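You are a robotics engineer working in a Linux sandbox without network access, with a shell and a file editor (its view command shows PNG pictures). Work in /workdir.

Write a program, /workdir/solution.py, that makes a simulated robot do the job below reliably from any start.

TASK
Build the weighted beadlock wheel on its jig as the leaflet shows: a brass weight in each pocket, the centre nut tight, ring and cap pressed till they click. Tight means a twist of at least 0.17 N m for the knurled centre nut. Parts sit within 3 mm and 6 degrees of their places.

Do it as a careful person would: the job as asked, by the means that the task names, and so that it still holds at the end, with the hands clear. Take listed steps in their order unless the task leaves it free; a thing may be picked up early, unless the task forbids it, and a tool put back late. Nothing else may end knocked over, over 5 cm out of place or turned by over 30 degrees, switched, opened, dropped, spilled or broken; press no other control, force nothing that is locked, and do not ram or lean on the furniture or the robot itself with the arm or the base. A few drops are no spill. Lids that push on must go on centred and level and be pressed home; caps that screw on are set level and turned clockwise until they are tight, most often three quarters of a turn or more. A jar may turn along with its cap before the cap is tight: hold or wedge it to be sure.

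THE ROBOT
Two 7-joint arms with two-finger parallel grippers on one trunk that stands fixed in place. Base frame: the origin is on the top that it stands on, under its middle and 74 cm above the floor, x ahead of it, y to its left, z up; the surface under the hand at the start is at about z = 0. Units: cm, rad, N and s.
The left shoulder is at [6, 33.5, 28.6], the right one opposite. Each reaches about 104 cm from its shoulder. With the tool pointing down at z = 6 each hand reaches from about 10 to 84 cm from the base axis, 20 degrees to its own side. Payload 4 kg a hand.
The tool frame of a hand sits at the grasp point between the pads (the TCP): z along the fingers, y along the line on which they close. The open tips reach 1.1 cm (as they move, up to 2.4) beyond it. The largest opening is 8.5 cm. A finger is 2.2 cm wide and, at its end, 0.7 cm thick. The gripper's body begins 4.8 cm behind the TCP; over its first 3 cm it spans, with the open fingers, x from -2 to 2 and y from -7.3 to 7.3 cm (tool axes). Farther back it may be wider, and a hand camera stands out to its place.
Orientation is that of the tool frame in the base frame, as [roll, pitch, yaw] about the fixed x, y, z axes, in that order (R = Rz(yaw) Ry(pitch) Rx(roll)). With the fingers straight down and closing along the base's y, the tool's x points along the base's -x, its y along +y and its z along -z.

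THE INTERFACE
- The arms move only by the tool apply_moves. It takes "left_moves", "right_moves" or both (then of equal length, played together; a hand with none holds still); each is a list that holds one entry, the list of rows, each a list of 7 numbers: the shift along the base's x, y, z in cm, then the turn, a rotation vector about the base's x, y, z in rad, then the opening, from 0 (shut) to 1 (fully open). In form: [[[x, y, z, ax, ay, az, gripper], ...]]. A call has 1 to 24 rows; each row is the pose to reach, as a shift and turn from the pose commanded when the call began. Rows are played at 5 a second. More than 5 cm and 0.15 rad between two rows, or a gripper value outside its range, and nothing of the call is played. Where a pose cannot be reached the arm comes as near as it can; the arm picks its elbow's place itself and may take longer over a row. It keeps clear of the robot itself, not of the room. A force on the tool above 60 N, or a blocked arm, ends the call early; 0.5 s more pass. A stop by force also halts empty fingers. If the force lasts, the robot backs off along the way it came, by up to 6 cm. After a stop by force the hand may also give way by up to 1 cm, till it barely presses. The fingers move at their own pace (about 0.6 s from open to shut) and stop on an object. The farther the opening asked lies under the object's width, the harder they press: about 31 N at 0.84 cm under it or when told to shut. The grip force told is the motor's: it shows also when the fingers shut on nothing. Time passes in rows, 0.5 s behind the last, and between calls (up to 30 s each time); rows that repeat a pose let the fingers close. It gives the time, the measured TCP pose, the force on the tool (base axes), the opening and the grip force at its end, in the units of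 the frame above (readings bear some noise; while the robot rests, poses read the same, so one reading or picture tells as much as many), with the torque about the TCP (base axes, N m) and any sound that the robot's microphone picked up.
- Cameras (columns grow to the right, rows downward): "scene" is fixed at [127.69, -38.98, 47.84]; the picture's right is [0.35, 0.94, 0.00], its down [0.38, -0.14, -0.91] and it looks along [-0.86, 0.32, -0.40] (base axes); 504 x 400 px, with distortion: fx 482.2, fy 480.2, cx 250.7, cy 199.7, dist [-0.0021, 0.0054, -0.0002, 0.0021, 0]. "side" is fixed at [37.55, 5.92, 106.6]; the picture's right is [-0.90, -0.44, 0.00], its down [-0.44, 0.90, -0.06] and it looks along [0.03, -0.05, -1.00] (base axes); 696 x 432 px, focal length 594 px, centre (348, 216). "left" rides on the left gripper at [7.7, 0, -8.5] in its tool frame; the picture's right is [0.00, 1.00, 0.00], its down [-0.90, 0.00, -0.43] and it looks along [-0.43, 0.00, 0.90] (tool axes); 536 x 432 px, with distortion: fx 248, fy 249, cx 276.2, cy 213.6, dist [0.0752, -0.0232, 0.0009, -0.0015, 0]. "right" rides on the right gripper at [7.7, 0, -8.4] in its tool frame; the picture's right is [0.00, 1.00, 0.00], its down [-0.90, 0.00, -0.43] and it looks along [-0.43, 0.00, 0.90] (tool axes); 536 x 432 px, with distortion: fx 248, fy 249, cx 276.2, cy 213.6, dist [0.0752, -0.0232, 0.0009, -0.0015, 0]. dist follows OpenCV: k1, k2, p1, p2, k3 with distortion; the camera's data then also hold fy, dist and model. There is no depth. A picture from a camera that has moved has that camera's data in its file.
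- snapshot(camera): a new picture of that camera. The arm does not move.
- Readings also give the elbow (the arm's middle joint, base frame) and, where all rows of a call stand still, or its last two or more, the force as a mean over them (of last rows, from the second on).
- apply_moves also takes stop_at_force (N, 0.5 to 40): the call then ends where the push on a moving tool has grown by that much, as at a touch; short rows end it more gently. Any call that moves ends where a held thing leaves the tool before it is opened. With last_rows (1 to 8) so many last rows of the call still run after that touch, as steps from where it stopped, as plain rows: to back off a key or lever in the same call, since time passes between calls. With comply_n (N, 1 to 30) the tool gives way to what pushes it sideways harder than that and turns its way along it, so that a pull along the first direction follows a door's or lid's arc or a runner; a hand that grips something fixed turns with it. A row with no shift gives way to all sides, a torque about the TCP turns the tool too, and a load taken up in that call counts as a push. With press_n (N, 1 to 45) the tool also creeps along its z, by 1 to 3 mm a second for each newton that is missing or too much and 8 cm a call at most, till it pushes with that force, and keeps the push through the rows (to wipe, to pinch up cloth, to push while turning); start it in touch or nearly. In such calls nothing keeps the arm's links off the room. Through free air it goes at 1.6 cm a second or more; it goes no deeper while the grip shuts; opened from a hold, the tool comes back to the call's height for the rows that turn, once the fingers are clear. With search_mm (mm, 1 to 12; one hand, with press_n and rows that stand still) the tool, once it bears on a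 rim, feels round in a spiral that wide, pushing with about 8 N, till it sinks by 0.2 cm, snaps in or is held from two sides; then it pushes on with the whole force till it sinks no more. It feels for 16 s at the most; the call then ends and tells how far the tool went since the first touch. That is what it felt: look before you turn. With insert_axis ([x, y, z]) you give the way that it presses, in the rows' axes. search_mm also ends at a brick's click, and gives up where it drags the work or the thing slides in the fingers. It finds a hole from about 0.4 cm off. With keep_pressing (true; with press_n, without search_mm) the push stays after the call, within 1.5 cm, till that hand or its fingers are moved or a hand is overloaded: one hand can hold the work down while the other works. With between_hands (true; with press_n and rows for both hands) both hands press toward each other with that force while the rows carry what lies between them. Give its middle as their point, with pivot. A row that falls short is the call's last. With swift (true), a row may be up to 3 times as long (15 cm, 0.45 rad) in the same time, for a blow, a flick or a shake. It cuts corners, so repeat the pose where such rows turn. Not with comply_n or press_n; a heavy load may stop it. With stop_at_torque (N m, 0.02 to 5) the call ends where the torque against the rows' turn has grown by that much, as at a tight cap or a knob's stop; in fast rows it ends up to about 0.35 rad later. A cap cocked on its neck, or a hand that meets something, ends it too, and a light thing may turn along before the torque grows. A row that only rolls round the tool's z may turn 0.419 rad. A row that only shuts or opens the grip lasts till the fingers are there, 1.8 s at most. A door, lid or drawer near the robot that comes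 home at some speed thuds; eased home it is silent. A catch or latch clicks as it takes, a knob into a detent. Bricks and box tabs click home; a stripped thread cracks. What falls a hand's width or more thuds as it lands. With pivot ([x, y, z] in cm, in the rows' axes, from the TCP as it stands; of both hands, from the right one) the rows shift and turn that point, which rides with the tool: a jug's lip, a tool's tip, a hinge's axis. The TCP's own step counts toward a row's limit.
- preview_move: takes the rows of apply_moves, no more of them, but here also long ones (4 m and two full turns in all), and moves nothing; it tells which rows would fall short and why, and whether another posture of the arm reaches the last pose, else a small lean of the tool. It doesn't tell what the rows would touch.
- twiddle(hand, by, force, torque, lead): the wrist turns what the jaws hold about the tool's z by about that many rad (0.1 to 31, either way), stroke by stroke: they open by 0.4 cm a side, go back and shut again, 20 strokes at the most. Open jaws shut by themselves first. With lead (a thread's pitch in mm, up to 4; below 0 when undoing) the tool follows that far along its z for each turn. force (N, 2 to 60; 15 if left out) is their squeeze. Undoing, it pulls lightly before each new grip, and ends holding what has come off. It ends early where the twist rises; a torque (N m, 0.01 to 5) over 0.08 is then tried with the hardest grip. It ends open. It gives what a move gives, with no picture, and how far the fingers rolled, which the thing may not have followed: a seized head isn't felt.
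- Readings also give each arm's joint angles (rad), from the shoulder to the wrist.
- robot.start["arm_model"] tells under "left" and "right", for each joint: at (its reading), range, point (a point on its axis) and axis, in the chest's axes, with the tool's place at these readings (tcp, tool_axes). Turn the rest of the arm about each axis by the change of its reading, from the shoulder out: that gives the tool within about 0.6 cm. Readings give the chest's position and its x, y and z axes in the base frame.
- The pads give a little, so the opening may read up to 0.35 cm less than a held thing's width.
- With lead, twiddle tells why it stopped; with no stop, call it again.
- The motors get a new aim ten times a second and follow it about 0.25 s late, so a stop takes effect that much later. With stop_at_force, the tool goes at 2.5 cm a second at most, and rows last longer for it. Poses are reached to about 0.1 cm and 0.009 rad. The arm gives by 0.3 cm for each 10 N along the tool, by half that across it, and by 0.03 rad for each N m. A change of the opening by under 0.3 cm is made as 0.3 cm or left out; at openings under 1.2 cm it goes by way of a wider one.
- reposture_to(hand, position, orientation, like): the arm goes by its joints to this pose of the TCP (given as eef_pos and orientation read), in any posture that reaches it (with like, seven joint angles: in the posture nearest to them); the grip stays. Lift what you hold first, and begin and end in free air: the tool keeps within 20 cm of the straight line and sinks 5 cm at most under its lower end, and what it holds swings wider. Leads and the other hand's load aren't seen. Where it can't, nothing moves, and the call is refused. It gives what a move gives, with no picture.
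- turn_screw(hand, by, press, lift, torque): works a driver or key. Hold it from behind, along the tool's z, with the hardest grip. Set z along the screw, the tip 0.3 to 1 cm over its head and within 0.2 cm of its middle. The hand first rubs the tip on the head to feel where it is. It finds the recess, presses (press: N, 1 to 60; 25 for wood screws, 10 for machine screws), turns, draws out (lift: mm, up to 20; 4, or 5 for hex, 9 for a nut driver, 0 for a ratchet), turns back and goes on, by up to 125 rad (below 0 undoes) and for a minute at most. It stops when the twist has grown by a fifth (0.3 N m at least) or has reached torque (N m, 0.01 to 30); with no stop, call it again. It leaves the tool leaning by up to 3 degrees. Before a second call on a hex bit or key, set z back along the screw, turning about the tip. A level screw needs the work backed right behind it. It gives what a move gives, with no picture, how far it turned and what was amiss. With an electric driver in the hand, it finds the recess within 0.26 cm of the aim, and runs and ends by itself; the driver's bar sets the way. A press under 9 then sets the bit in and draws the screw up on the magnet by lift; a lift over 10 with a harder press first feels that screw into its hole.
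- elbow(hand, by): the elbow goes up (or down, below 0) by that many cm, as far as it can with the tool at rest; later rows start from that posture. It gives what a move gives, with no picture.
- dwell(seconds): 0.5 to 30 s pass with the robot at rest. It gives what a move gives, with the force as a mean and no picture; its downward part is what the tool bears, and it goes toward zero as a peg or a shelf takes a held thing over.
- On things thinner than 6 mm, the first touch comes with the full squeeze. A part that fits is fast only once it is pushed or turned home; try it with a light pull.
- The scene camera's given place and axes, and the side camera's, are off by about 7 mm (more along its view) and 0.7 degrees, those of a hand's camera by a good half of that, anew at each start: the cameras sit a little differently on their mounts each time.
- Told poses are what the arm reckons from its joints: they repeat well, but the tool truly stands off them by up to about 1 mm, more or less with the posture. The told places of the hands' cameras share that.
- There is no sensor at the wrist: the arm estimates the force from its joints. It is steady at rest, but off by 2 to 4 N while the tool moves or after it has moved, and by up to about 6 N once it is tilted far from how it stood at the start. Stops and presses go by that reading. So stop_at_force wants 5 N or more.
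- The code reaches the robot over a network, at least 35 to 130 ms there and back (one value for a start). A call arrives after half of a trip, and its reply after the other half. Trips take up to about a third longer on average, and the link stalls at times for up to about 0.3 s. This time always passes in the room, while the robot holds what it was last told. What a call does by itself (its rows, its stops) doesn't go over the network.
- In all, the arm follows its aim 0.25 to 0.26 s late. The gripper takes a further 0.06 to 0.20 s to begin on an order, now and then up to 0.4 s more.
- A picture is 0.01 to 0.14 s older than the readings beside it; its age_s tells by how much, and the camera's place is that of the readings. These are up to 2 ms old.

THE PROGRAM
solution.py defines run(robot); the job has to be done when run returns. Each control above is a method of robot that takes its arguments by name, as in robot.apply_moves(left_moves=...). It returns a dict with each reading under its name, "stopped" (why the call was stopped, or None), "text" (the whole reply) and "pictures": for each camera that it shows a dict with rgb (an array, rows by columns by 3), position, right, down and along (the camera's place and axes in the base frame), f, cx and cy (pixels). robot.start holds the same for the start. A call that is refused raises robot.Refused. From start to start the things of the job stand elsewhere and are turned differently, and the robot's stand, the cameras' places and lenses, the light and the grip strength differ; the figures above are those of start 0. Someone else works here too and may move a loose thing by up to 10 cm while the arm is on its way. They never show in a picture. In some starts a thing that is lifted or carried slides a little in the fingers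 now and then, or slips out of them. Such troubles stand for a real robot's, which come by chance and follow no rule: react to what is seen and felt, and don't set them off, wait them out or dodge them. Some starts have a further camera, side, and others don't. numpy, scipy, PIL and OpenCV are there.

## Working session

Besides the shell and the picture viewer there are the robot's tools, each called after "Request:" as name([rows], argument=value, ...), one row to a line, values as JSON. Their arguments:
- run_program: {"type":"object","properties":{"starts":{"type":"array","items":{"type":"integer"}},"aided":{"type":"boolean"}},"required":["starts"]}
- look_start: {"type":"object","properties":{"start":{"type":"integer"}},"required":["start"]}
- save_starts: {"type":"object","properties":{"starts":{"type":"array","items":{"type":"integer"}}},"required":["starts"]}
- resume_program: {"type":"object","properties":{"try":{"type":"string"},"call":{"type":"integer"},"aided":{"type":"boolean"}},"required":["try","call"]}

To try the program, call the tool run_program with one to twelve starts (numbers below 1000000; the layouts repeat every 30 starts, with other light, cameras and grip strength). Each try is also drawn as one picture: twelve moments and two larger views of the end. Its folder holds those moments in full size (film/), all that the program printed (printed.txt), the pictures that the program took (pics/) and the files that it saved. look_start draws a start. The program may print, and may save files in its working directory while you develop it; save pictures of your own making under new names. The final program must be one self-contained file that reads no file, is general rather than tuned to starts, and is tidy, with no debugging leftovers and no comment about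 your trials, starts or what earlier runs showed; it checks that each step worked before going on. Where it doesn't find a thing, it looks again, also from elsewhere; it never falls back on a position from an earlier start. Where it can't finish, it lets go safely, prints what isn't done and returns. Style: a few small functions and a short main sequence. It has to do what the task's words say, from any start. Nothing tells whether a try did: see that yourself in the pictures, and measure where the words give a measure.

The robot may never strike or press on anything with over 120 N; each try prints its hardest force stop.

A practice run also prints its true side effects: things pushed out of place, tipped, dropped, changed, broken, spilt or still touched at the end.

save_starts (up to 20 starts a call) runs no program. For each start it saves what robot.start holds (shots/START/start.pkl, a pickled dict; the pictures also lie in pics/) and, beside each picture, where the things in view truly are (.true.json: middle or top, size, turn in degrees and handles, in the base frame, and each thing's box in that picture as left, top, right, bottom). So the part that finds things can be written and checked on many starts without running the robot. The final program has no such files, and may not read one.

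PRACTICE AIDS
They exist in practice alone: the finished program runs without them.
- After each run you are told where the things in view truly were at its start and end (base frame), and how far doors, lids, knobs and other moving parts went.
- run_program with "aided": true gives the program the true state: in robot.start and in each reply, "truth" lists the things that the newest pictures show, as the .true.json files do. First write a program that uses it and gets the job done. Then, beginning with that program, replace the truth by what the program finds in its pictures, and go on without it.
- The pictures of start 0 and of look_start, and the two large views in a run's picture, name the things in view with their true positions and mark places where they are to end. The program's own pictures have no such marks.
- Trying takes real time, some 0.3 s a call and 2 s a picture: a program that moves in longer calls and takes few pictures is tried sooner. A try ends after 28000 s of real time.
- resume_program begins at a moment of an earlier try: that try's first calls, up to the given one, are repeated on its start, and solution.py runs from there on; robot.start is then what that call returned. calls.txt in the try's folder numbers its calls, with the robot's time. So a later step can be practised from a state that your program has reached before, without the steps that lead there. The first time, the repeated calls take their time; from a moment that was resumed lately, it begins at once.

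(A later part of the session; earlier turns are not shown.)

View /workdir/pics/a.png

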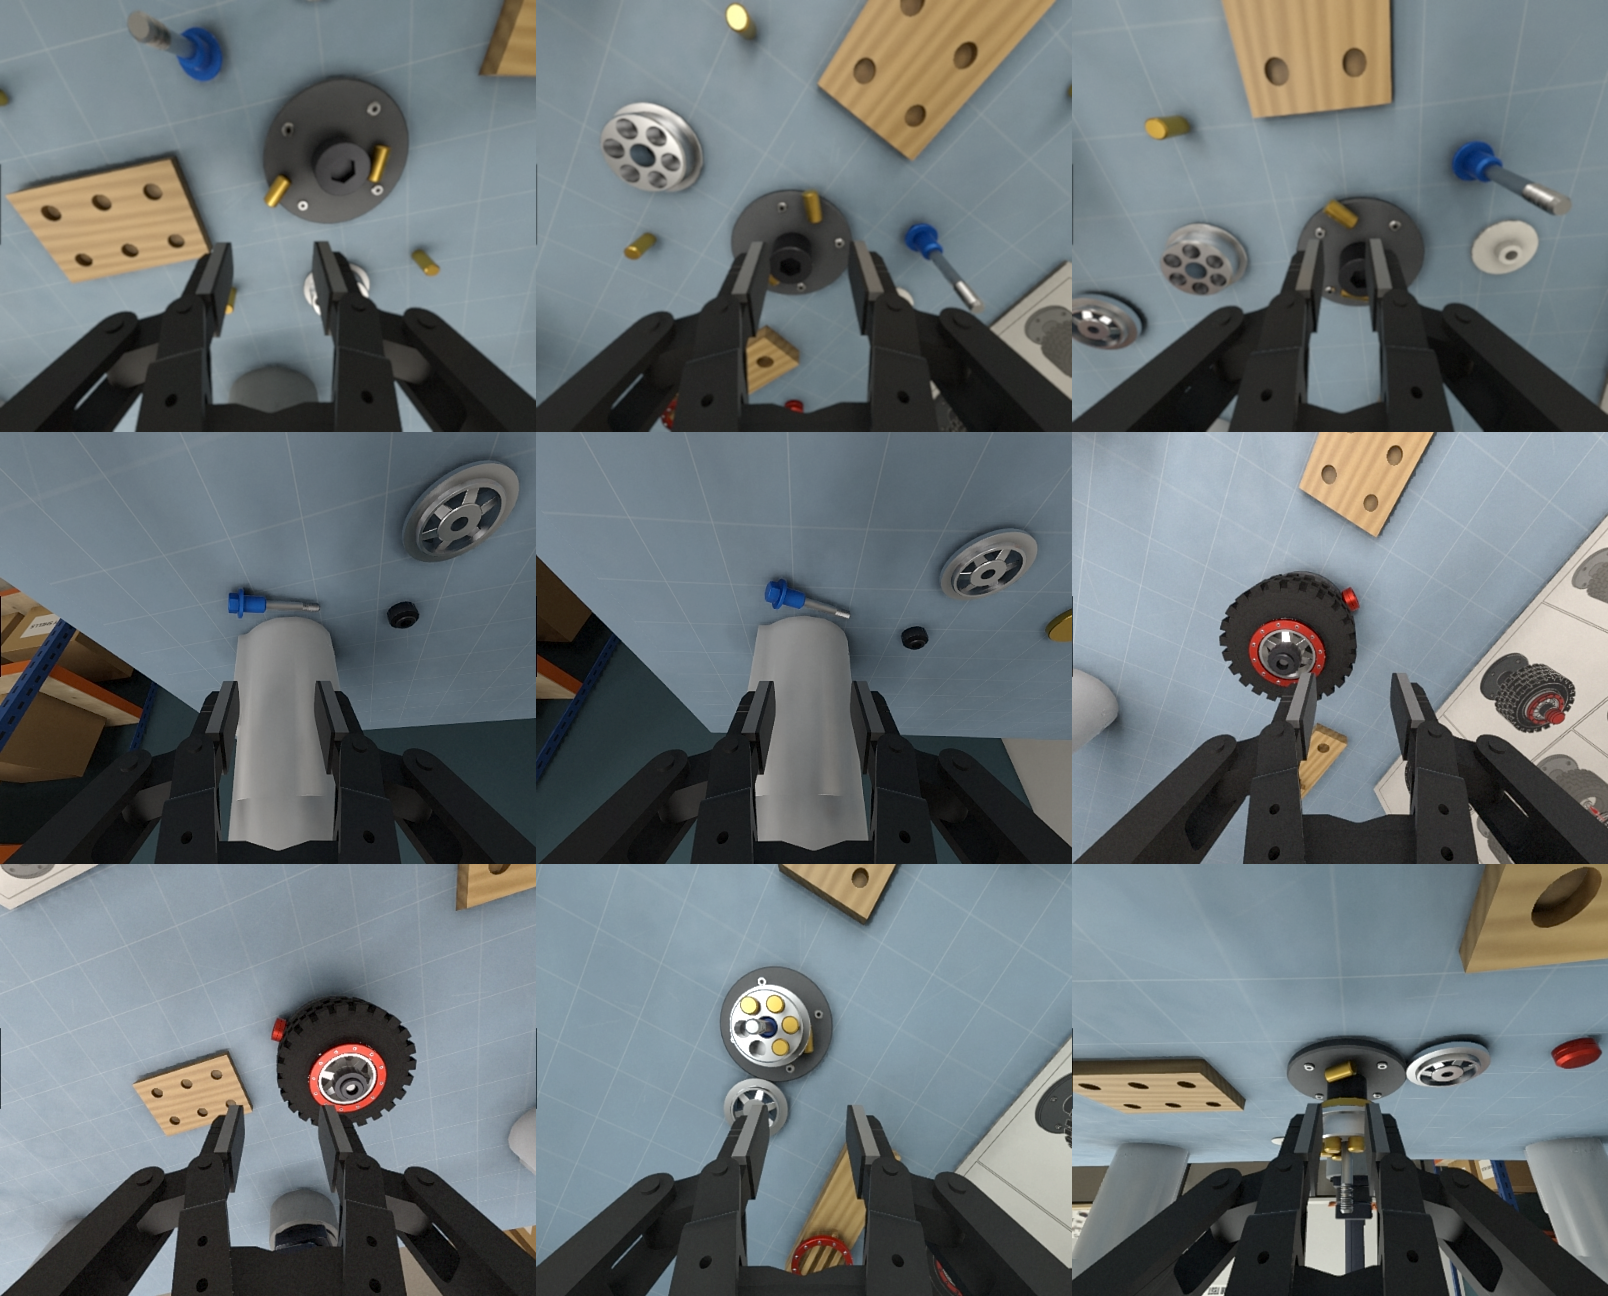

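```bash
cd /workdir && wc -l src/*.py && cat src/a_base.py src/b_view.py
```

```text
  356 src/a_base.py
   88 src/b_view.py
   60 src/c_survey.py
  220 src/d_fit.py
  120 src/e_plan.py
  209 src/f_bench.py
  309 src/g_handle.py
  260 src/h_build.py
 1622 total
"""Builds the weighted beadlock wheel on its jig. Lengths are in cm, angles in rad, forces in N."""
from contextlib import suppress
from dataclasses import dataclass, field
from functools import cache, cached_property
from heapq import heapify, heappop, heappush
from itertools import islice, product

import cv2
import numpy as np
from scipy import ndimage
from scipy.optimize import least_squares
from scipy.spatial.distance import cdist
from scipy.spatial.transform import Rotation

UP = np.array([0.0, 0.0, 1.0])
FLAT = np.eye(3)[:2]
WALLS = np.array([[1, 0, 0], [0, 1, -1], [0, 0, 0]])  # columns: the sides on which one may stand at the table
DIRECTIONS = np.arange(24) * np.pi / 12
FULL_OPENING = 8.5
CAMERA = np.array([7.7, 0, -8.5])  # in the tool's frame
UPPER_ARM, FOREARM, WRIST = 42.1, 31.4, 31.0  # the last from wrist to TCP
CLEAR_ROWS = 245  # picture rows above the fingers
COLOURS = 'mat', 'brass', 'wood', 'red', 'blue', 'dark', 'pale', 'glare'
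EDGE = 1.0  # contrast of a faint edge
STATIONS = ((38, -1.0, (-2.0, 0, 2.0)), (38, -0.4, (2.2, 0, -2.2)),  # radius, swing, turns of the wrist
            (38, 0.5, (-2.0, 1.6)), (60, -0.55, (1.6, -1.6)))
FOUND, SURE = 0.17, 0.33  # the least quality of a fit that counts, and of one that leaves no doubt
TIGHT = -0.35  # the overlap with the generous shapes of its neighbours at which a last grasp is still felt for
SLIDES = np.arange(-40, 41) * 0.03
CELL = 0.25
GRID = np.stack(np.meshgrid(np.arange(-8, 96, CELL), np.arange(-72, 72, CELL), 0, indexing='ij'), -1)[:, :, 0]


@dataclass
class Part:
    colours: tuple       # the colours that it may show
    profile: list        # stacked tubes: inner radius, outer radius, bottom, top
    signs: list          # how it shows from above: colours, height, inner radius, outer radius
    width: float = 0.0   # between the pads
    tip: float = 0.0     # height of the fingertips over its underside
    floor: float = 0.1   # the lowest that a corner of a leaning finger may come
    wall: float = 0.0    # how far off its axis it is gripped
    seat: float = 0.0    # height of its underside in the wheel
    slack: float = 0.15  # how far over its seat it may come to a stop

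    @property
    def radius(self):
        return max(tube[1] for tube in self.profile)

    @property
    def height(self):
        return max(tube[3] for tube in self.profile)


MAT, BRASS, RED, BLUE, DARK, PALE = ('mat',), ('brass',), ('red',), ('blue',), ('dark',), ('pale',)
GREY = DARK + PALE
PARTS = {
    'jig': Part(GREY, [(0, 4.8, 0, 0.8), (0, 1.6, 0.8, 3.0)],
                [(GREY, 0.8, 2, 4.5), (GREY, 2.6, 0, 1.5), (MAT, 0.8, 5.2, 6)]),
    'hub': Part(BLUE, [(0, 0.75, 0, 0.85), (0, 1.2, 0.85, 1.0), (0, 0.67, 1.0, 3.1), (0, 0.36, 3.1, 7.8)],
                [(BLUE, 0.8, 0, 0.7)], width=1.4, tip=1.3, floor=1.2, seat=2.2),
    'disc': Part(BRASS, [(0.77, 2.47, 0.05, 0.69)], [(BRASS, 0.8, 1, 2.3)], width=5.0, tip=0.15, seat=3.3),
    'inner rim': Part(GREY, [(0.7, 2.82, 0.1, 0.36), (0.7, 2.32, 0.36, 1.76)],
                      [(PALE, 0.8, 2.2, 2.7), (GREY, 1.6, 0, 2.2), (MAT, 0, 3.5, 4.2)],
                      width=4.7, tip=0.7, floor=0.5, seat=4.0),
    'weight': Part(BRASS, [(0, 0.52, 0.03, 2.04), (0, 0.4, 2.04, 2.2)], [(BRASS, 1.6, 0, 0.4)],
                   width=1.1, tip=1.4, seat=4.4, slack=0.22),
    'plate': Part(PALE, [(0.38, 2.3, 0.05, 0.28), (0.38, 0.77, 0.28, 1.1)], [(PALE, 0, 0.8, 2), (MAT, 0, 2.6, 3)],
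                  width=1.6, tip=0.45, floor=0.4, seat=6.6),
    'tyre': Part(GREY, [(2.41, 5.35, 0.03, 3.73)], [(DARK, 3.8, 2.8, 5.2), (MAT, 0, 7.5, 8.5)],
                 width=3.15, tip=2.75, floor=1.5, wall=3.77, seat=4.4),
    'outer rim': Part(GREY, [(1.92, 2.87, 0.45, 0.82), (1.92, 2.13, 0.82, 1.22), (0.39, 1.08, 0, 1.22)],
                      [(PALE, 0.8, 2.2, 2.7), (GREY, 0.8, 0, 1), (MAT, 0, 3.5, 4.2)],
                      width=5.7, tip=0.25, seat=7.8, slack=0.45),
    'ring': Part(RED, [(2.22, 2.83, 0.05, 0.49)], [(RED, (0, 2.6), 2.2, 2.85)], width=5.7, tip=0.1, seat=8.7),
    'nut': Part(GREY, [(0.4, 1.14, 0.07, 1.08), (0.4, 0.74, 1.08, 1.53)], [(DARK, 0.8, 0, 1), (MAT, 0, 2, 2.6)],
                width=2.4, tip=0.2, seat=9.7),
    'cap': Part(RED, [(0.85, 1.13, 0.06, 0.6), (0, 1.13, 0.6, 0.88), (0, 0.97, 0.88, 1.2)],
                [(RED, 0.8, 0, 1), (MAT, 0, 2, 2.6)], width=2.3, tip=0.3, seat=10.2),
}
ORDER = 'hub', 'disc', 'inner rim', *['weight'] * 6, 'plate', 'tyre', 'outer rim', 'ring', 'nut', 'cap'
SHAFT_TOP, BLOCK_TOP, REST_TOP = 10.0, 1.2, 2.2
TOPPLING = 'hub', 'weight', 'nut', 'cap'
LOOKALIKES = 'inner rim', 'plate', 'outer rim'
# How far up its axis a part is gripped that lies the wrong way, and how far the hand may lean to set it down.
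RIGHTING = {'hub': (2.3, -1.1, 0.75), 'weight': (1.2, -0.75, 0.62),
            'nut': (0.65, -0.98, 0.66), 'cap': (0.6, -0.98, 0.66)}
# Where a part may come to rest on the wheel: how far from the shaft, and at which heights.
PERCHES = {'weight': (1.4, [5.8, 6.6]), 'outer rim': (4.3, [8.15]), 'ring': (4.3, [8.4]),
           'nut': (4.3, [8.15]), 'cap': (4.3, [8.15])}


@dataclass(eq=False)
class Thing:
    name: str
    position: np.ndarray  # the middle of its underside
    axis: np.ndarray = field(default_factory=UP.copy)
    quality: float = 0.0

    @property
    def part(self):
        return PARTS[self.name]

    @property
    def middle(self):
        return self.position + self.axis * self.part.height / 2

    @property
    def bulk(self):
        """As the middle, but for the hub in its thick end."""
        return self.position + self.axis * min(self.part.height / 2, 1.2)

    @property
    def upright(self):
        return self.axis[2] > 0.99

    @property
    def leaning(self):
        return self.name not in TOPPLING and not self.upright and not self.upturned

    @property
    def upturned(self):
        return self.axis[2] < -0.5

    @property
    def on_wheel(self):
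        return self.ground > 3.1

    @cached_property
    def ground(self):
        return balls_of(self)[:, 2].min()

    @property
    def reversed(self):
        return Thing(self.name, self.position + self.axis * self.part.height, -self.axis, self.quality)

    @cached_property
    def frame(self):
        return Rotation.align_vectors([self.axis], [UP])[0].as_matrix()


class Failed(Exception):
    """A step did not work; it may be tried again."""


class Dropped(Failed):
    """A part fell, and has to be looked for."""


class Stuck(Exception):
    """The job cannot go on."""


# ---------------------------------------------------------------- geometry

def wrap(angle):
    return (angle + np.pi) % (2 * np.pi) - np.pi


def heading(angle):
    return np.stack([np.cos(angle), np.sin(angle), 0 * angle], -1)


def at_height(point, z):
    return np.array([point[0], point[1], z], float)


def apart(a, b):
    """Distance as seen from above."""
    return np.linalg.norm(np.asarray(a)[..., :2] - np.asarray(b)[..., :2], axis=-1)


def tool_axes(yaw, tilt=0.0):
    """Fingers down, the camera toward yaw, the wrist leaning toward the camera by tilt."""
    c, s, upright, leaning = np.cos(yaw), np.sin(yaw), np.cos(tilt), np.sin(tilt)
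    return np.array([[c * upright, s, -c * leaning], [s * upright, -c, -s * leaning], [-leaning, 0, -upright]])


def backed_off(position, axes, rise):
    return position + axes[:, 2] * rise / axes[2, 2]


def tip_reach(width):
    """How far the fingertips stand beyond the TCP at an opening."""
    return np.sqrt(32.66 - (width / 2 - 0.6) ** 2) - 3.3


# ---------------------------------------------------------------- the arms

class Arm:
    def __init__(self, robot, hand):
        self.robot, self.hand = robot, hand
        self.side = 1 if hand == 'left' else -1
        self.shoulder = np.array([6.0, 33.2 * self.side, 28.6])
        self.reading = robot.start
        self.asked = min(self.opening, FULL_OPENING)
        self.mount = np.zeros(6)
        self.edges = np.full(3, np.inf)  # how far the table goes on ahead, to the left and to the right
        self.jig = None   # where this arm's readings have the jig
        self.load = None  # the thing in the fingers, in the tool's frame
        self.sighted = None  # how it showed when it was taken
        self.trail = []  # the poses by which it came
        self.clicked = False  # whether what it took last has clicked home

    @property
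    def position(self):
        return np.array(self.reading[self.hand + '_eef_pos'])

    @property
    def axes(self):
        return Rotation.from_euler('xyz', self.reading[self.hand + '_orientation']).as_matrix()

    @property
    def opening(self):
        return self.reading[self.hand + '_opening']

    @property
    def joints(self):
        return self.reading[self.hand + '_joint angles']

    @property
    def yaw(self):
        return np.arctan2(self.axes[0, 1], -self.axes[1, 1])

    @property
    def tilt(self):
        return np.arcsin(-self.axes[2, 0])

    def outward(self, point):
        return np.arctan2(point[1] - self.shoulder[1], point[0] - self.shoulder[0])

    def station(self, radius, swing, z):
        """A point by its distance from the shoulder and its swing away from the other arm."""
        return at_height(self.shoulder + radius * heading(swing * self.side), z)

    def drawn_in(self, direction):
        """A pose high over everything on the table."""
        return at_height(self.shoulder + 39 * heading(direction), 35), direction, 0.0

    def told(self, words):
        return words in self.reading['text']

    def play(self, poses, **options):
        """Runs through the poses; tells whether the last one was reached."""
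        for first in range(0, len(poses), 23):
            rows = np.array([[*(p - self.position), *Rotation.from_matrix(axes @ self.axes.T).as_rotvec(),
                              self.asked / FULL_OPENING] for p, axes in poses[first:first + 23]])
            if np.linalg.norm(rows[0, :3]) > 4.5 or np.linalg.norm(rows[0, 3:6]) > 0.14:
                rows = np.vstack([[*rows[0, :6] / 2, rows[0, 6]], rows])
            self.reading = self.robot.apply_moves(**{self.hand + '_moves': [rows.tolist()]}, **options)
            self.clicked |= self.told('snap')
            if self.load and self.told('left the tool') and not self.clicked:
                lost, self.load = self.load, None
                self.open_to(lost.part.width + 0.6)
                raise Dropped(f'the {lost.name} slipped out of the fingers')
            if self.reading['stopped'] or self.told('out of reach'):
                return False
        return True

    def line(self, position, axes=None, step=4.0, **options):
        shift = position - self.position
        turn = Rotation.from_matrix((self.axes if axes is None else axes) @ self.axes.T).as_rotvec()
        rows = int(max(np.linalg.norm(shift) / step, np.linalg.norm(turn) / 0.12)) + 1
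        return self.play([(self.position + t * shift, Rotation.from_rotvec(t * turn).as_matrix() @ self.axes)
                          for t in np.arange(1, rows + 1) / rows], **options)

    def route(self, goal, height=0.0, origin=None):
        """Poses that back off to a height, swing the wrist round the shoulder and come in along the fingers.

        Goal and origin are each a position, a yaw and a tilt."""
        def polar(place, yaw, tilt, height):
            place = backed_off(place, tool_axes(yaw, tilt), max(height - place[2], 0))
            wrist = place - WRIST * tool_axes(yaw, tilt)[:, 2]
            return [apart(wrist, self.shoulder), self.outward(wrist), place[2], wrap(yaw - self.outward(wrist)), tilt]

        def pose(radius, swing, z, turn, tilt):
            axes = tool_axes(swing + turn, tilt)
            return at_height(self.shoulder + radius * heading(swing) + WRIST * axes[:, 2], z), axes

        roll = 0 if origin else -self.side * self.joints[6]
        origin = origin or (self.position, self.yaw, self.tilt)
        marks = np.array([polar(*origin, 0), polar(*origin, height), polar(*goal, height), polar(*goal, 0)])
        marks[:2, 3] = roll + wrap(marks[:2, 3] - roll)
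        poses = [pose(*marks[0])]
        for begin, end in zip(marks, marks[1:]):
            d = abs(end - begin)
            length = np.linalg.norm([d[0], d[1] * max(begin[0], end[0]), d[2]])
            length += WRIST * np.hypot(d[4], (d[1] + d[3]) * max(abs(begin[4]), abs(end[4])))
            rows = int(np.ceil(max(length / 3, np.hypot(d[1] + d[3], d[4]) / 0.13)))
            poses += [pose(*mark) for mark in np.linspace(begin, end, rows + 1)[1:]]
        return poses

    def settle(self, position, axes):
        """Goes to a pose nearby as exactly as the arm can."""
        self.line(position, axes)
        for _ in range(2):
            if np.linalg.norm(position - self.position) > 0.04:
                self.line(0.3 * self.position + 0.7 * position, axes)

    def feel(self, position, axes=None, step=0.25):
        """Goes slowly and stops at a touch; tells whether the way was free."""
        return self.line(position, axes, step, stop_at_force=6)

    def press(self, force):
        """Pushes along the fingers for a few seconds, or till the part clicks."""
        for _ in range(3):
            if not self.clicked:
                self.play([(self.position, self.axes)] * 4, press_n=force)

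    def back_off(self, rise):
        self.line(backed_off(self.position, self.axes, rise), step=2)

    def rise_to(self, z):
        for _ in range(3):
            if self.position[2] < z - 0.3:
                self.line(at_height(self.position, z), step=1.5)

    def retrace(self):
        """Goes back the way that it came."""
        if self.trail:
            last = max(np.argmin([np.linalg.norm(place - self.position) for place, _ in self.trail]) - 1, 0)
            self.line(*self.trail[last], step=2)
            self.play(self.trail[last::-1])

    def unfold(self):
        """Brings an arm whose shoulder is turned over backward into the usual posture."""
        if self.joints[1] < -0.1 or abs(self.joints[0]) > 1.7:
            self.rise_to(36)
            place = self.station(38, -0.2, 38)
            orientation = Rotation.from_matrix(tool_axes(self.outward(place))).as_euler('xyz')
            self.reading = self.robot.reposture_to(hand=self.hand, position=place.tolist(),
                                                   orientation=orientation.tolist(), like=[0.2, 0.3, 0, 1.3, 0, 1.5, 0])

    @property
    def held(self):
        """The load as it stands in the room."""
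        return Thing(self.load.name, self.position + self.axes @ self.load.position, self.axes @ self.load.axis)

    def over(self, point):
        """How far the load stands over a point; the readings leave out that the arm gives under a push."""
        return self.held.position[2] + 0.02 * self.reading[self.hand + '_wrist_force'][2] - point[2]

    def take_in(self, thing):
        self.load = Thing(thing.name, (thing.position - self.position) @ self.axes, thing.axis @ self.axes)
        self.clicked = False

    def let_go(self, gap=0.9):
        self.load = None
        self.open_to(self.opening + gap)

    def open_to(self, width):
        self.asked = float(np.clip(width, 0, FULL_OPENING))
        self.play([(self.position, self.axes)])

    def look(self):
        return View(self.robot.snapshot(camera=self.hand)['pictures'][self.hand], self)


# ---------------------------------------------------------------- pictures

class View:
    """A hand camera's picture with the place that it was taken from."""

    def __init__(self, picture, arm):
        self.picture, self.arm = picture, arm
        self.rgb, self.known = picture['rgb'], {}
        self.hand = arm.position, arm.axes, arm.opening
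        self.correct(arm.mount)

    def correct(self, mount):
        """Applies the shift and turn by which the camera sits off its told place."""
        axes = np.array([self.picture[name] for name in ('right', 'down', 'along')]).T
        self.eye = self.picture['position'] + axes @ mount[:3]
        self.axes = axes @ Rotation.from_rotvec(mount[3:]).as_matrix()
        return self

    def project(self, points):
        lens = self.picture
        local = (points - self.eye) @ self.axes
        x, y = (local[..., i] / np.maximum(local[..., 2], 1e-3) for i in (0, 1))
        k1, k2, p1, p2, k3 = lens.get('dist', np.zeros(5))
        r2 = np.minimum(x * x + y * y, 2.5)
        gain = 1 + r2 * (k1 + r2 * (k2 + r2 * k3))
        column = lens['f'] * (x * gain + 2 * p1 * x * y + p2 * (r2 + 2 * x * x)) + lens['cx']
        row = lens.get('fy', lens['f']) * (y * gain + p1 * (r2 + 2 * y * y) + 2 * p2 * x * y) + lens['cy']
        return np.clip(np.stack([column, row], -1), -1e4, 1e4)

    def sample(self, image, pixels):
        flat = pixels.reshape(-1, pixels.shape[-2], 2).astype(np.float32)
        values = cv2.remap(np.asarray(image, np.float32), flat, None, cv2.INTER_LINEAR)
        return values.reshape(pixels.shape[:-1] + image.shape[2:])

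    def blurred(self, width):
        return cv2.GaussianBlur(self.rgb.astype(np.float32), (0, 0), width)

    @cached_property
    def tone(self):
        return np.sqrt(self.blurred(0.7) + 4)

    @cached_property
    def colours(self):
        """How well each pixel suits each of COLOURS, judged against the blue of the mat."""
        log = np.log(self.blurred(0.6) + 8)
        top = log[:CLEAR_ROWS:3, ::3].reshape(-1, 3)
        top = top[top.mean(1) >= min(4.2, np.median(top.mean(1)))]
        blueness = top[:, 2] - top[:, 0]
        matlike = abs(blueness - np.percentile(blueness, 85, method='lower')) < 0.1
        r, g, b = np.moveaxis(log - np.median(top[matlike], 0), -1, 0)
        warmth, light = r - b, (r + g + b) / 3
        brass = ramp(g - b - 1.5 * (r - g), 0.03, 0.18) * ramp(warmth, 0.35, 0.6)
        red = ramp(r - g, 0.5, 0.8)
        wood = ramp(warmth, 0.55, 0.75) * (1 - brass) * (1 - red)
        blue = ramp(warmth, -0.25, -0.6)
        mat = ramp(abs(warmth), 0.16, 0.09) * ramp(light, -1.0, -0.7)
        grey = ramp(warmth, 0.6, 0.45) * (1 - blue) * (1 - mat) * (1 - brass)
        glare = ramp(self.rgb.min(-1), 180.0, 220.0) * ramp(self.rgb[..., 0], 235.0, 250.0)
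        maps = mat, brass, wood, red, blue, grey * ramp(light, -0.3, -0.6), grey * ramp(light, -0.6, -0.3), glare
        return dict(zip(COLOURS, (m.astype(np.float16) for m in maps)))

    def suits(self, colours):
        """How well each pixel may belong to a thing of these colours; glare may lie on anything."""
        if colours not in self.known:
            suits = sum(self.colours[name].astype(np.float32) for name in colours)
            self.known[colours] = np.maximum(suits, self.colours['glare'])
        return self.known[colours]


def ramp(values, zero, one):
    return np.clip((values - zero) / (one - zero), 0, 1)


def overlay(views, grid, z):
    """The views' mean opinion on the colour at each grid point, were it at height z."""
    points = (grid + z * UP).astype(np.float32)
    sums, total = dict.fromkeys(COLOURS, 0), 1e-3
    for view in views:
        pixels = view.project(points)
        ray = points - view.eye
        weight = (abs(ray[..., 2]) / 40) * (1600 / (ray * ray).sum(-1)) ** 1.5
        weight *= view.sample(np.ones_like(view.rgb[:CLEAR_ROWS, :, 0]), pixels) > 0.99
        total = total + weight
        for name in COLOURS:
            sums[name] = sums[name] + weight * view.sample(view.colours[name], pixels)
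    return {name: (sums[name] / (total + 0.3 * (name != 'mat'))).astype(np.float32) for name in COLOURS}
```

```bash
cd /workdir && cat src/c_survey.py src/d_fit.py
```

```text
# ---------------------------------------------------------------- the table as a whole

def ring_mean(image, inner, outer):
    steps = np.arange(-int(outer / CELL), int(outer / CELL) + 1) * CELL
    radius = np.hypot(*np.meshgrid(steps, steps))
    kernel = ((radius >= inner) & (radius <= outer)).astype(np.float32)
    return cv2.filter2D(image, -1, kernel / kernel.sum())


def clearing(free):
    """Each cell's distance from the nearest cell that is not free."""
    return ndimage.distance_transform_edt(free) * CELL


def cell(points):
    index = np.rint((np.asarray(points)[..., :2] - GRID[0, 0, :2]) / CELL).astype(int)
    return tuple(np.moveaxis(np.clip(index, 0, np.array(GRID.shape[:2]) - 1), -1, 0))


class Survey:
    """What a set of views from high up shows: the mat, the wood, what stands tall, likely places of parts."""

    def __init__(self, views, heights=(0, 0.8, 1.6, 2.6, 3.8)):
        self.layers = {z: overlay(views, GRID, z) for z in heights}
        self.mat = self.layers[0]['mat'] > 0.3
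        robot = (apart(GRID, [0, 0]) < 5.8) | (apart(abs(GRID), [6, 33.2]) < 5.2) | (GRID[..., 0] < -3)
        self.tall = (clearing(clearing(~self.mat) <= 8) < 11.5) & ~self.mat
        self.table = ~self.tall & ~robot

    @property
    def wood(self):
        return self.table & (self.layers[0.8]['wood'] + self.layers[1.6]['wood'] > 0.8)

    @property
    def edges(self):
        return np.percentile(GRID[self.mat] @ WALLS, 99.8, axis=0)

    def shows_mat(self, place):
        return self.mat[apart(GRID, place) < 8].mean() > 0.4

    def likeness(self, signs):
        score = self.table.astype(np.float32)
        for colours, heights, inner, outer in signs:
            score *= np.max([ring_mean(sum(self.layers[z][colour] for colour in colours), inner, outer)
                             for z in np.atleast_1d(heights)], 0)
        return score

    def candidates(self, name, count, taken):
        """The likeliest places of a part, away from the things that are accounted for."""
        score, found = self.likeness(PARTS[name].signs), []
        for thing in taken:
            if thing.name != 'jig' or PARTS[name].colours[0] in GREY:
                score[apart(GRID, thing.position) < thing.part.radius + 0.4 * PARTS[name].radius] = 0
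        while len(found) < count and score.max() > 0.12:
            best = np.unravel_index(score.argmax(), score.shape)
            found.append(Thing(name, GRID[best] + 2.2 * UP * (name == 'ring'), quality=float(score[best])))
            score[apart(GRID, GRID[best]) < PARTS[name].radius + 1] = 0
        return found


# ---------------------------------------------------------------- fitting a part's shape to close views

def circle(radius, z, spacing):
    count = int(np.clip(2 * np.pi * radius / spacing, 6, 160))
    angles = np.arange(count) * 2 * np.pi / count
    return radius * heading(angles) + z * UP, heading(angles + np.pi / 2)


def in_sight(thing, view, local):
    """Which points of a thing neither it nor the fingers hide from the camera."""
    eye = (view.eye - thing.position) @ thing.frame
    rays = (eye - local) / np.linalg.norm(eye - local, axis=1, keepdims=True)
    path = local[:, None] + rays[:, None] * np.geomspace(0.1, 7, 45)[:, None]
    radius, z = np.hypot(path[..., 0], path[..., 1]), path[..., 2]
    position, axes, opening = view.hand
    hidden = hand_gap(thing.position + path @ thing.frame.T, position, axes, hand_boxes(opening)[:3]) < -0.02
    for inner, outer, bottom, top in thing.part.profile:
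        hidden |= (radius >= inner + 0.02 * (inner > 0)) & (radius < outer - 0.02) & (z > bottom) & (z < top)
    pixels = view.project(thing.position + local @ thing.frame.T)
    return ~hidden.any(1) & (pixels > 4).all(1) & (pixels < np.array(view.rgb.shape[1::-1]) - 5).all(1)


def outline(thing, view):
    """The edges of a thing that a view should show: points from its position, and their normals in the picture."""
    eye = (view.eye - thing.position) @ thing.frame
    lines = []
    for inner, outer, bottom, top in thing.part.profile:
        near, far = (top, bottom) if eye[2] > top else (bottom, top)
        lines += [circle(outer, near, 0.15), circle(outer, far, 0.3)] + [circle(inner, near, 0.15)] * (inner > 0)
        if np.hypot(*eye[:2]) > 2 * outer:
            z = np.arange(bottom + 0.15, top - 0.1, 0.15)[:, None]
            for turn in np.array([-1, 1]) * np.arccos(outer / np.hypot(*eye[:2])):
                lines.append((outer * heading(np.arctan2(eye[1], eye[0]) + turn) + z * UP, 0 * z + UP))
    local, tangents = map(np.vstack, zip(*lines))
    seen = in_sight(thing, view, local)
    points, tangents = local[seen] @ thing.frame.T, tangents[seen] @ thing.frame.T
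    along = view.project(thing.position + points + 0.05 * tangents) - view.project(thing.position + points)
    return points, along[:, ::-1] * [1, -1] / (np.linalg.norm(along, axis=1, keepdims=True) + 1e-9)


def skin(thing, view):
    """Points on the faces of a thing that a view should show, from its position; not on the hub's steel shaft."""
    local = np.vstack([circle(radius, z, 0.4)[0] for inner, outer, bottom, top in thing.part.profile if top < 7
                       for radius, z in [*product([(inner + outer) / 2], (bottom, top)), (outer, (bottom + top) / 2)]])
    return local[in_sight(thing, view, local)] @ thing.frame.T


def contrast(view, pixels, normals):
    """How much more the picture changes across an edge than along it."""
    def change(step):
        return np.linalg.norm(view.sample(view.tone, pixels + step) - view.sample(view.tone, pixels - step), axis=-1)
    return np.maximum(change(normals) - change(normals[..., ::-1] * [1, -1]), 0)


def nearest_edges(view, points, normals, reach):
    """For each point the strongest edge within reach pixels, and its strength."""
    steps = np.arange(-reach, reach + 0.01, 0.25)
    pixels = view.project(points)
    strength = contrast(view, pixels[:, None] + normals[:, None] * steps[:, None], normals[:, None])
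    strength = ndimage.gaussian_filter1d(strength, 1.5, axis=1)
    peak = np.clip(strength.argmax(1), 1, len(steps) - 2)
    before, top, after = (strength[np.arange(len(peak)), peak + i] for i in (-1, 0, 1))
    offset = steps[peak] + 0.125 * np.clip((after - before) / (2 * top - before - after + 1e-9), -2, 2)
    return pixels + normals * offset[:, None], top * (top >= np.maximum(before, after))


def match(thing, views, shifts):
    """How well edges and colour agree with the views, for each of some shifts of a thing."""
    edges, hues = [np.zeros((len(shifts), 1))], [np.zeros((len(shifts), 1))]
    origins = (thing.position + shifts)[:, None]
    for view in views:
        (points, normals), faces = outline(thing, view), skin(thing, view)
        if len(points) and len(faces):
            strength = contrast(view, view.project(origins + points), normals)
            edges.append(strength / (strength + EDGE))
            hues.append(view.sample(view.suits(thing.part.colours), view.project(origins + faces)))
    return np.hstack(edges).mean(1) * np.hstack(hues).mean(1)


def sweep(thing, views, steps, span):
    """The best fitting pose on a grid of shifts round a thing."""
    counts = [np.arange(-int(s / 0.12), int(s / 0.12) + 1) * 0.12 for s in span]
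    shifts = np.stack(np.meshgrid(*counts), -1).reshape(-1, len(span)) @ np.array(steps)
    score = match(thing, views, shifts)
    return Thing(thing.name, thing.position + shifts[score.argmax()], thing.axis, score.max())


def refine(thing, views, shifts, turns=()):
    """Draws a thing's outline onto the edges nearby, by the given shifts and turns about its middle."""
    shifts, turns = np.reshape(shifts, (-1, 3)), np.reshape(turns, (-1, 3))

    def moved(x, points):
        turn = Rotation.from_rotvec(x[len(shifts):] @ turns / 2)
        return thing.middle + x[:len(shifts)] @ shifts + turn.apply(points - thing.middle)

    def errors(x):
        return np.concatenate([x] + [((view.project(moved(x, points)) - pixels) * normals).sum(1) * trust
                                     for view, points, normals, pixels, trust in pairs])

    for reach in (2.5, 1.5, 1.5):
        pairs = []
        for view in views:
            points, normals = outline(thing, view)
            if len(points):
                pixels, strength = nearest_edges(view, thing.position + points, normals, reach)
                pairs.append((view, thing.position + points, normals, pixels, strength / (strength + EDGE)))
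        x = least_squares(errors, np.zeros(len(shifts) + len(turns)), loss='soft_l1', f_scale=0.2).x
        position, ahead = moved(x, np.array([thing.position, thing.position + thing.axis]))
        thing = Thing(thing.name, position, ahead - position)
    thing.quality = match(thing, views, np.zeros((1, 3)))[0]
    return thing


def lying(thing, direction):
    """A standing part laid on its side; the hub rests on its flange and its tip."""
    part, along = thing.part, heading(direction)
    if thing.name == 'hub':
        return Thing('hub', thing.position + 1.32 * UP - 1.2 * along, np.cos(0.115) * along - np.sin(0.115) * UP)
    return Thing(thing.name, thing.position + part.radius * UP - part.height / 2 * along, along)


def crispness(thing, views):
    """How much of a thing's outline lies right on the crest of an edge."""
    strength = np.concatenate([nearest_edges(view, thing.position + points, normals, 1.25)[1]
                               for view in views for points, normals in [outline(thing, view)] if len(points)] + [[0]])
    return np.mean(strength / (strength + EDGE))


def face_down(ring, views):
    """Whether the ring's twelve bolt heads are missing from the side that shows."""
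    angles = np.arange(144) * np.pi / 72
    heads = ring.middle + 2.53 * heading(angles) + 0.25 * UP
    return max(abs(np.mean(np.exp(12j * angles) * view.sample(view.tone, view.project(heads))[:, 1]))
               for view in views) < 0.15


def resting(name, place, levels):
    """A part upright, and if it may topple also on its side, at some heights."""
    poses = [Thing(name, at_height(place, z)) for z in levels]
    return poses + [lying(pose, direction) for pose in poses for direction in DIRECTIONS if name in TOPPLING]


def usual_poses(guess, jig):
    """How a part may stand or lie at a place; one that fell over the jig may hang on the shaft or lie on the wheel."""
    name, away = guess.name, apart(guess.position, jig)
    if away < 0.5:
        radius, levels = PERCHES.get(name, (0, ()))
        return [Thing(name, at_height(jig, guess.part.seat + z)) for z in np.arange(0, 2.6, 0.2)] + [
            pose for place in jig + radius * heading(DIRECTIONS[::2]) for pose in resting(name, place, levels)]
    names = LOOKALIKES if name in LOOKALIKES else [name]
    levels = {'weight': [0.8, BLOCK_TOP], 'ring': [REST_TOP]}.get(name, [])
    return [guess] + [Thing(name, at_height(guess.bulk, z)) for z in levels] + [
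        pose for name in names for pose in resting(name, guess.bulk, [0, 0.8] if away < 5.5 else [0])]


def odd_poses(guess, level):
    """How a part may lie on top of something or lean against it; the plate may also lean on its own boss."""
    leaning = [Thing(guess.name, at_height(guess.bulk, level + guess.part.radius * np.sin(tilt)),
                     np.cos(tilt) * UP + np.sin(tilt) * heading(direction))
               for tilt, direction in product((0.17, 0.32, 0.47, 0.62), DIRECTIONS) if guess.name not in TOPPLING]
    return resting(guess.name, guess.bulk, level + np.arange(0.4, 2.5, 0.4)) + leaning + [
        pose.reversed for pose in leaning[:len(DIRECTIONS)] if guess.name == 'plate']


def best_of(poses, views, count=1):
    return sorted((sweep(pose, views, FLAT, (1.2, 1.2)) for pose in poses), key=lambda thing: -thing.quality)[:count]


def right_way_round(thing, guess, views, favour=0.14):
    """Tells the top of a part from its underside where the two have nearly the same outline."""
    if thing.name == 'ring' and not thing.leaning:
        return thing if face_down(thing, views) == thing.upturned else thing.reversed
    if thing.name in ('nut', 'cap'):
        other = refine(thing.reversed, views, FLAT, () if thing.upright else UP)
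        expected = {t: t.upright or t.axis[:2] @ guess.axis[:2] > 0.7 for t in (thing, other)}
        return max(expected, key=lambda t: crispness(t, views) * (1 + favour * expected[t]))
    return thing


def recognise(guess, views, jig, mishaps=()):
    """The part and pose that best explain close views of a place; one that had no mishap is hardly upside down."""
    thing, = best_of(best_of(usual_poses(guess, jig), views), views)
    thing = refine(thing, views, FLAT, () if thing.upright else UP)
    return right_way_round(thing, guess, views, 0.14 if thing.name in mishaps else 0.6)


def recognise_odd(guess, views):
    """As recognise, for a part that fell or was pushed onto something."""
    poses = odd_poses(guess, guess.part.seat - 0.7 if guess.on_wheel else 0)
    things = [refine(pose, views, np.eye(3), FLAT if pose.name not in TOPPLING else () if pose.upright else UP)
              for pose in best_of(poses, views, 4)]
    thing = max(things, key=lambda thing: thing.quality)
    thing = refine(Thing(thing.name, thing.position), views, np.eye(3)) if thing.upright else thing
    return right_way_round(thing, guess, views)


def calibrate(arm, views, jig):
    """Finds how the hand's camera sits, and where this arm has the jig, from the far rim of the jig's base."""
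    rim, tangents = circle(4.82, 0.6, 0.25)

    def errors(x):
        return np.concatenate([x[:3] * 0.75, x[3:6] * 40] + [
            ((view.correct(x[:6]).project(at_height(x[6:], 0) + points) - pixels) * normals).sum(1)
            for view, points, normals, pixels in pairs])

    x = np.r_[arm.mount, jig[:2]]
    for reach in (16, 10, 6, 3, 2):
        pairs, centre = [], at_height(x[6:], 0)
        for view in views:
            pixels = view.correct(x[:6]).project(centre + rim)
            normals = (view.project(centre + rim + 0.05 * tangents) - pixels)[:, ::-1] * [1, -1]
            normals /= np.linalg.norm(normals, axis=1, keepdims=True) + 1e-9
            pixels, strength = nearest_edges(view, centre + rim, normals, reach)
            use = (strength > EDGE / 2) & (((view.eye - centre - rim) * rim)[:, :2].sum(1) < 0)
            use &= in_sight(Thing('jig', centre), view, rim + 0.2 * UP)
            pairs.append((view, rim[use], normals[use], pixels[use]))
        x = least_squares(errors, x, loss='soft_l1', f_scale=0.3, x_scale=[1, 1, 1, 0.05, 0.05, 0.05, 1, 1]).x
    return x[:6], at_height(x[6:], 0), np.median(abs(errors(x)))
```

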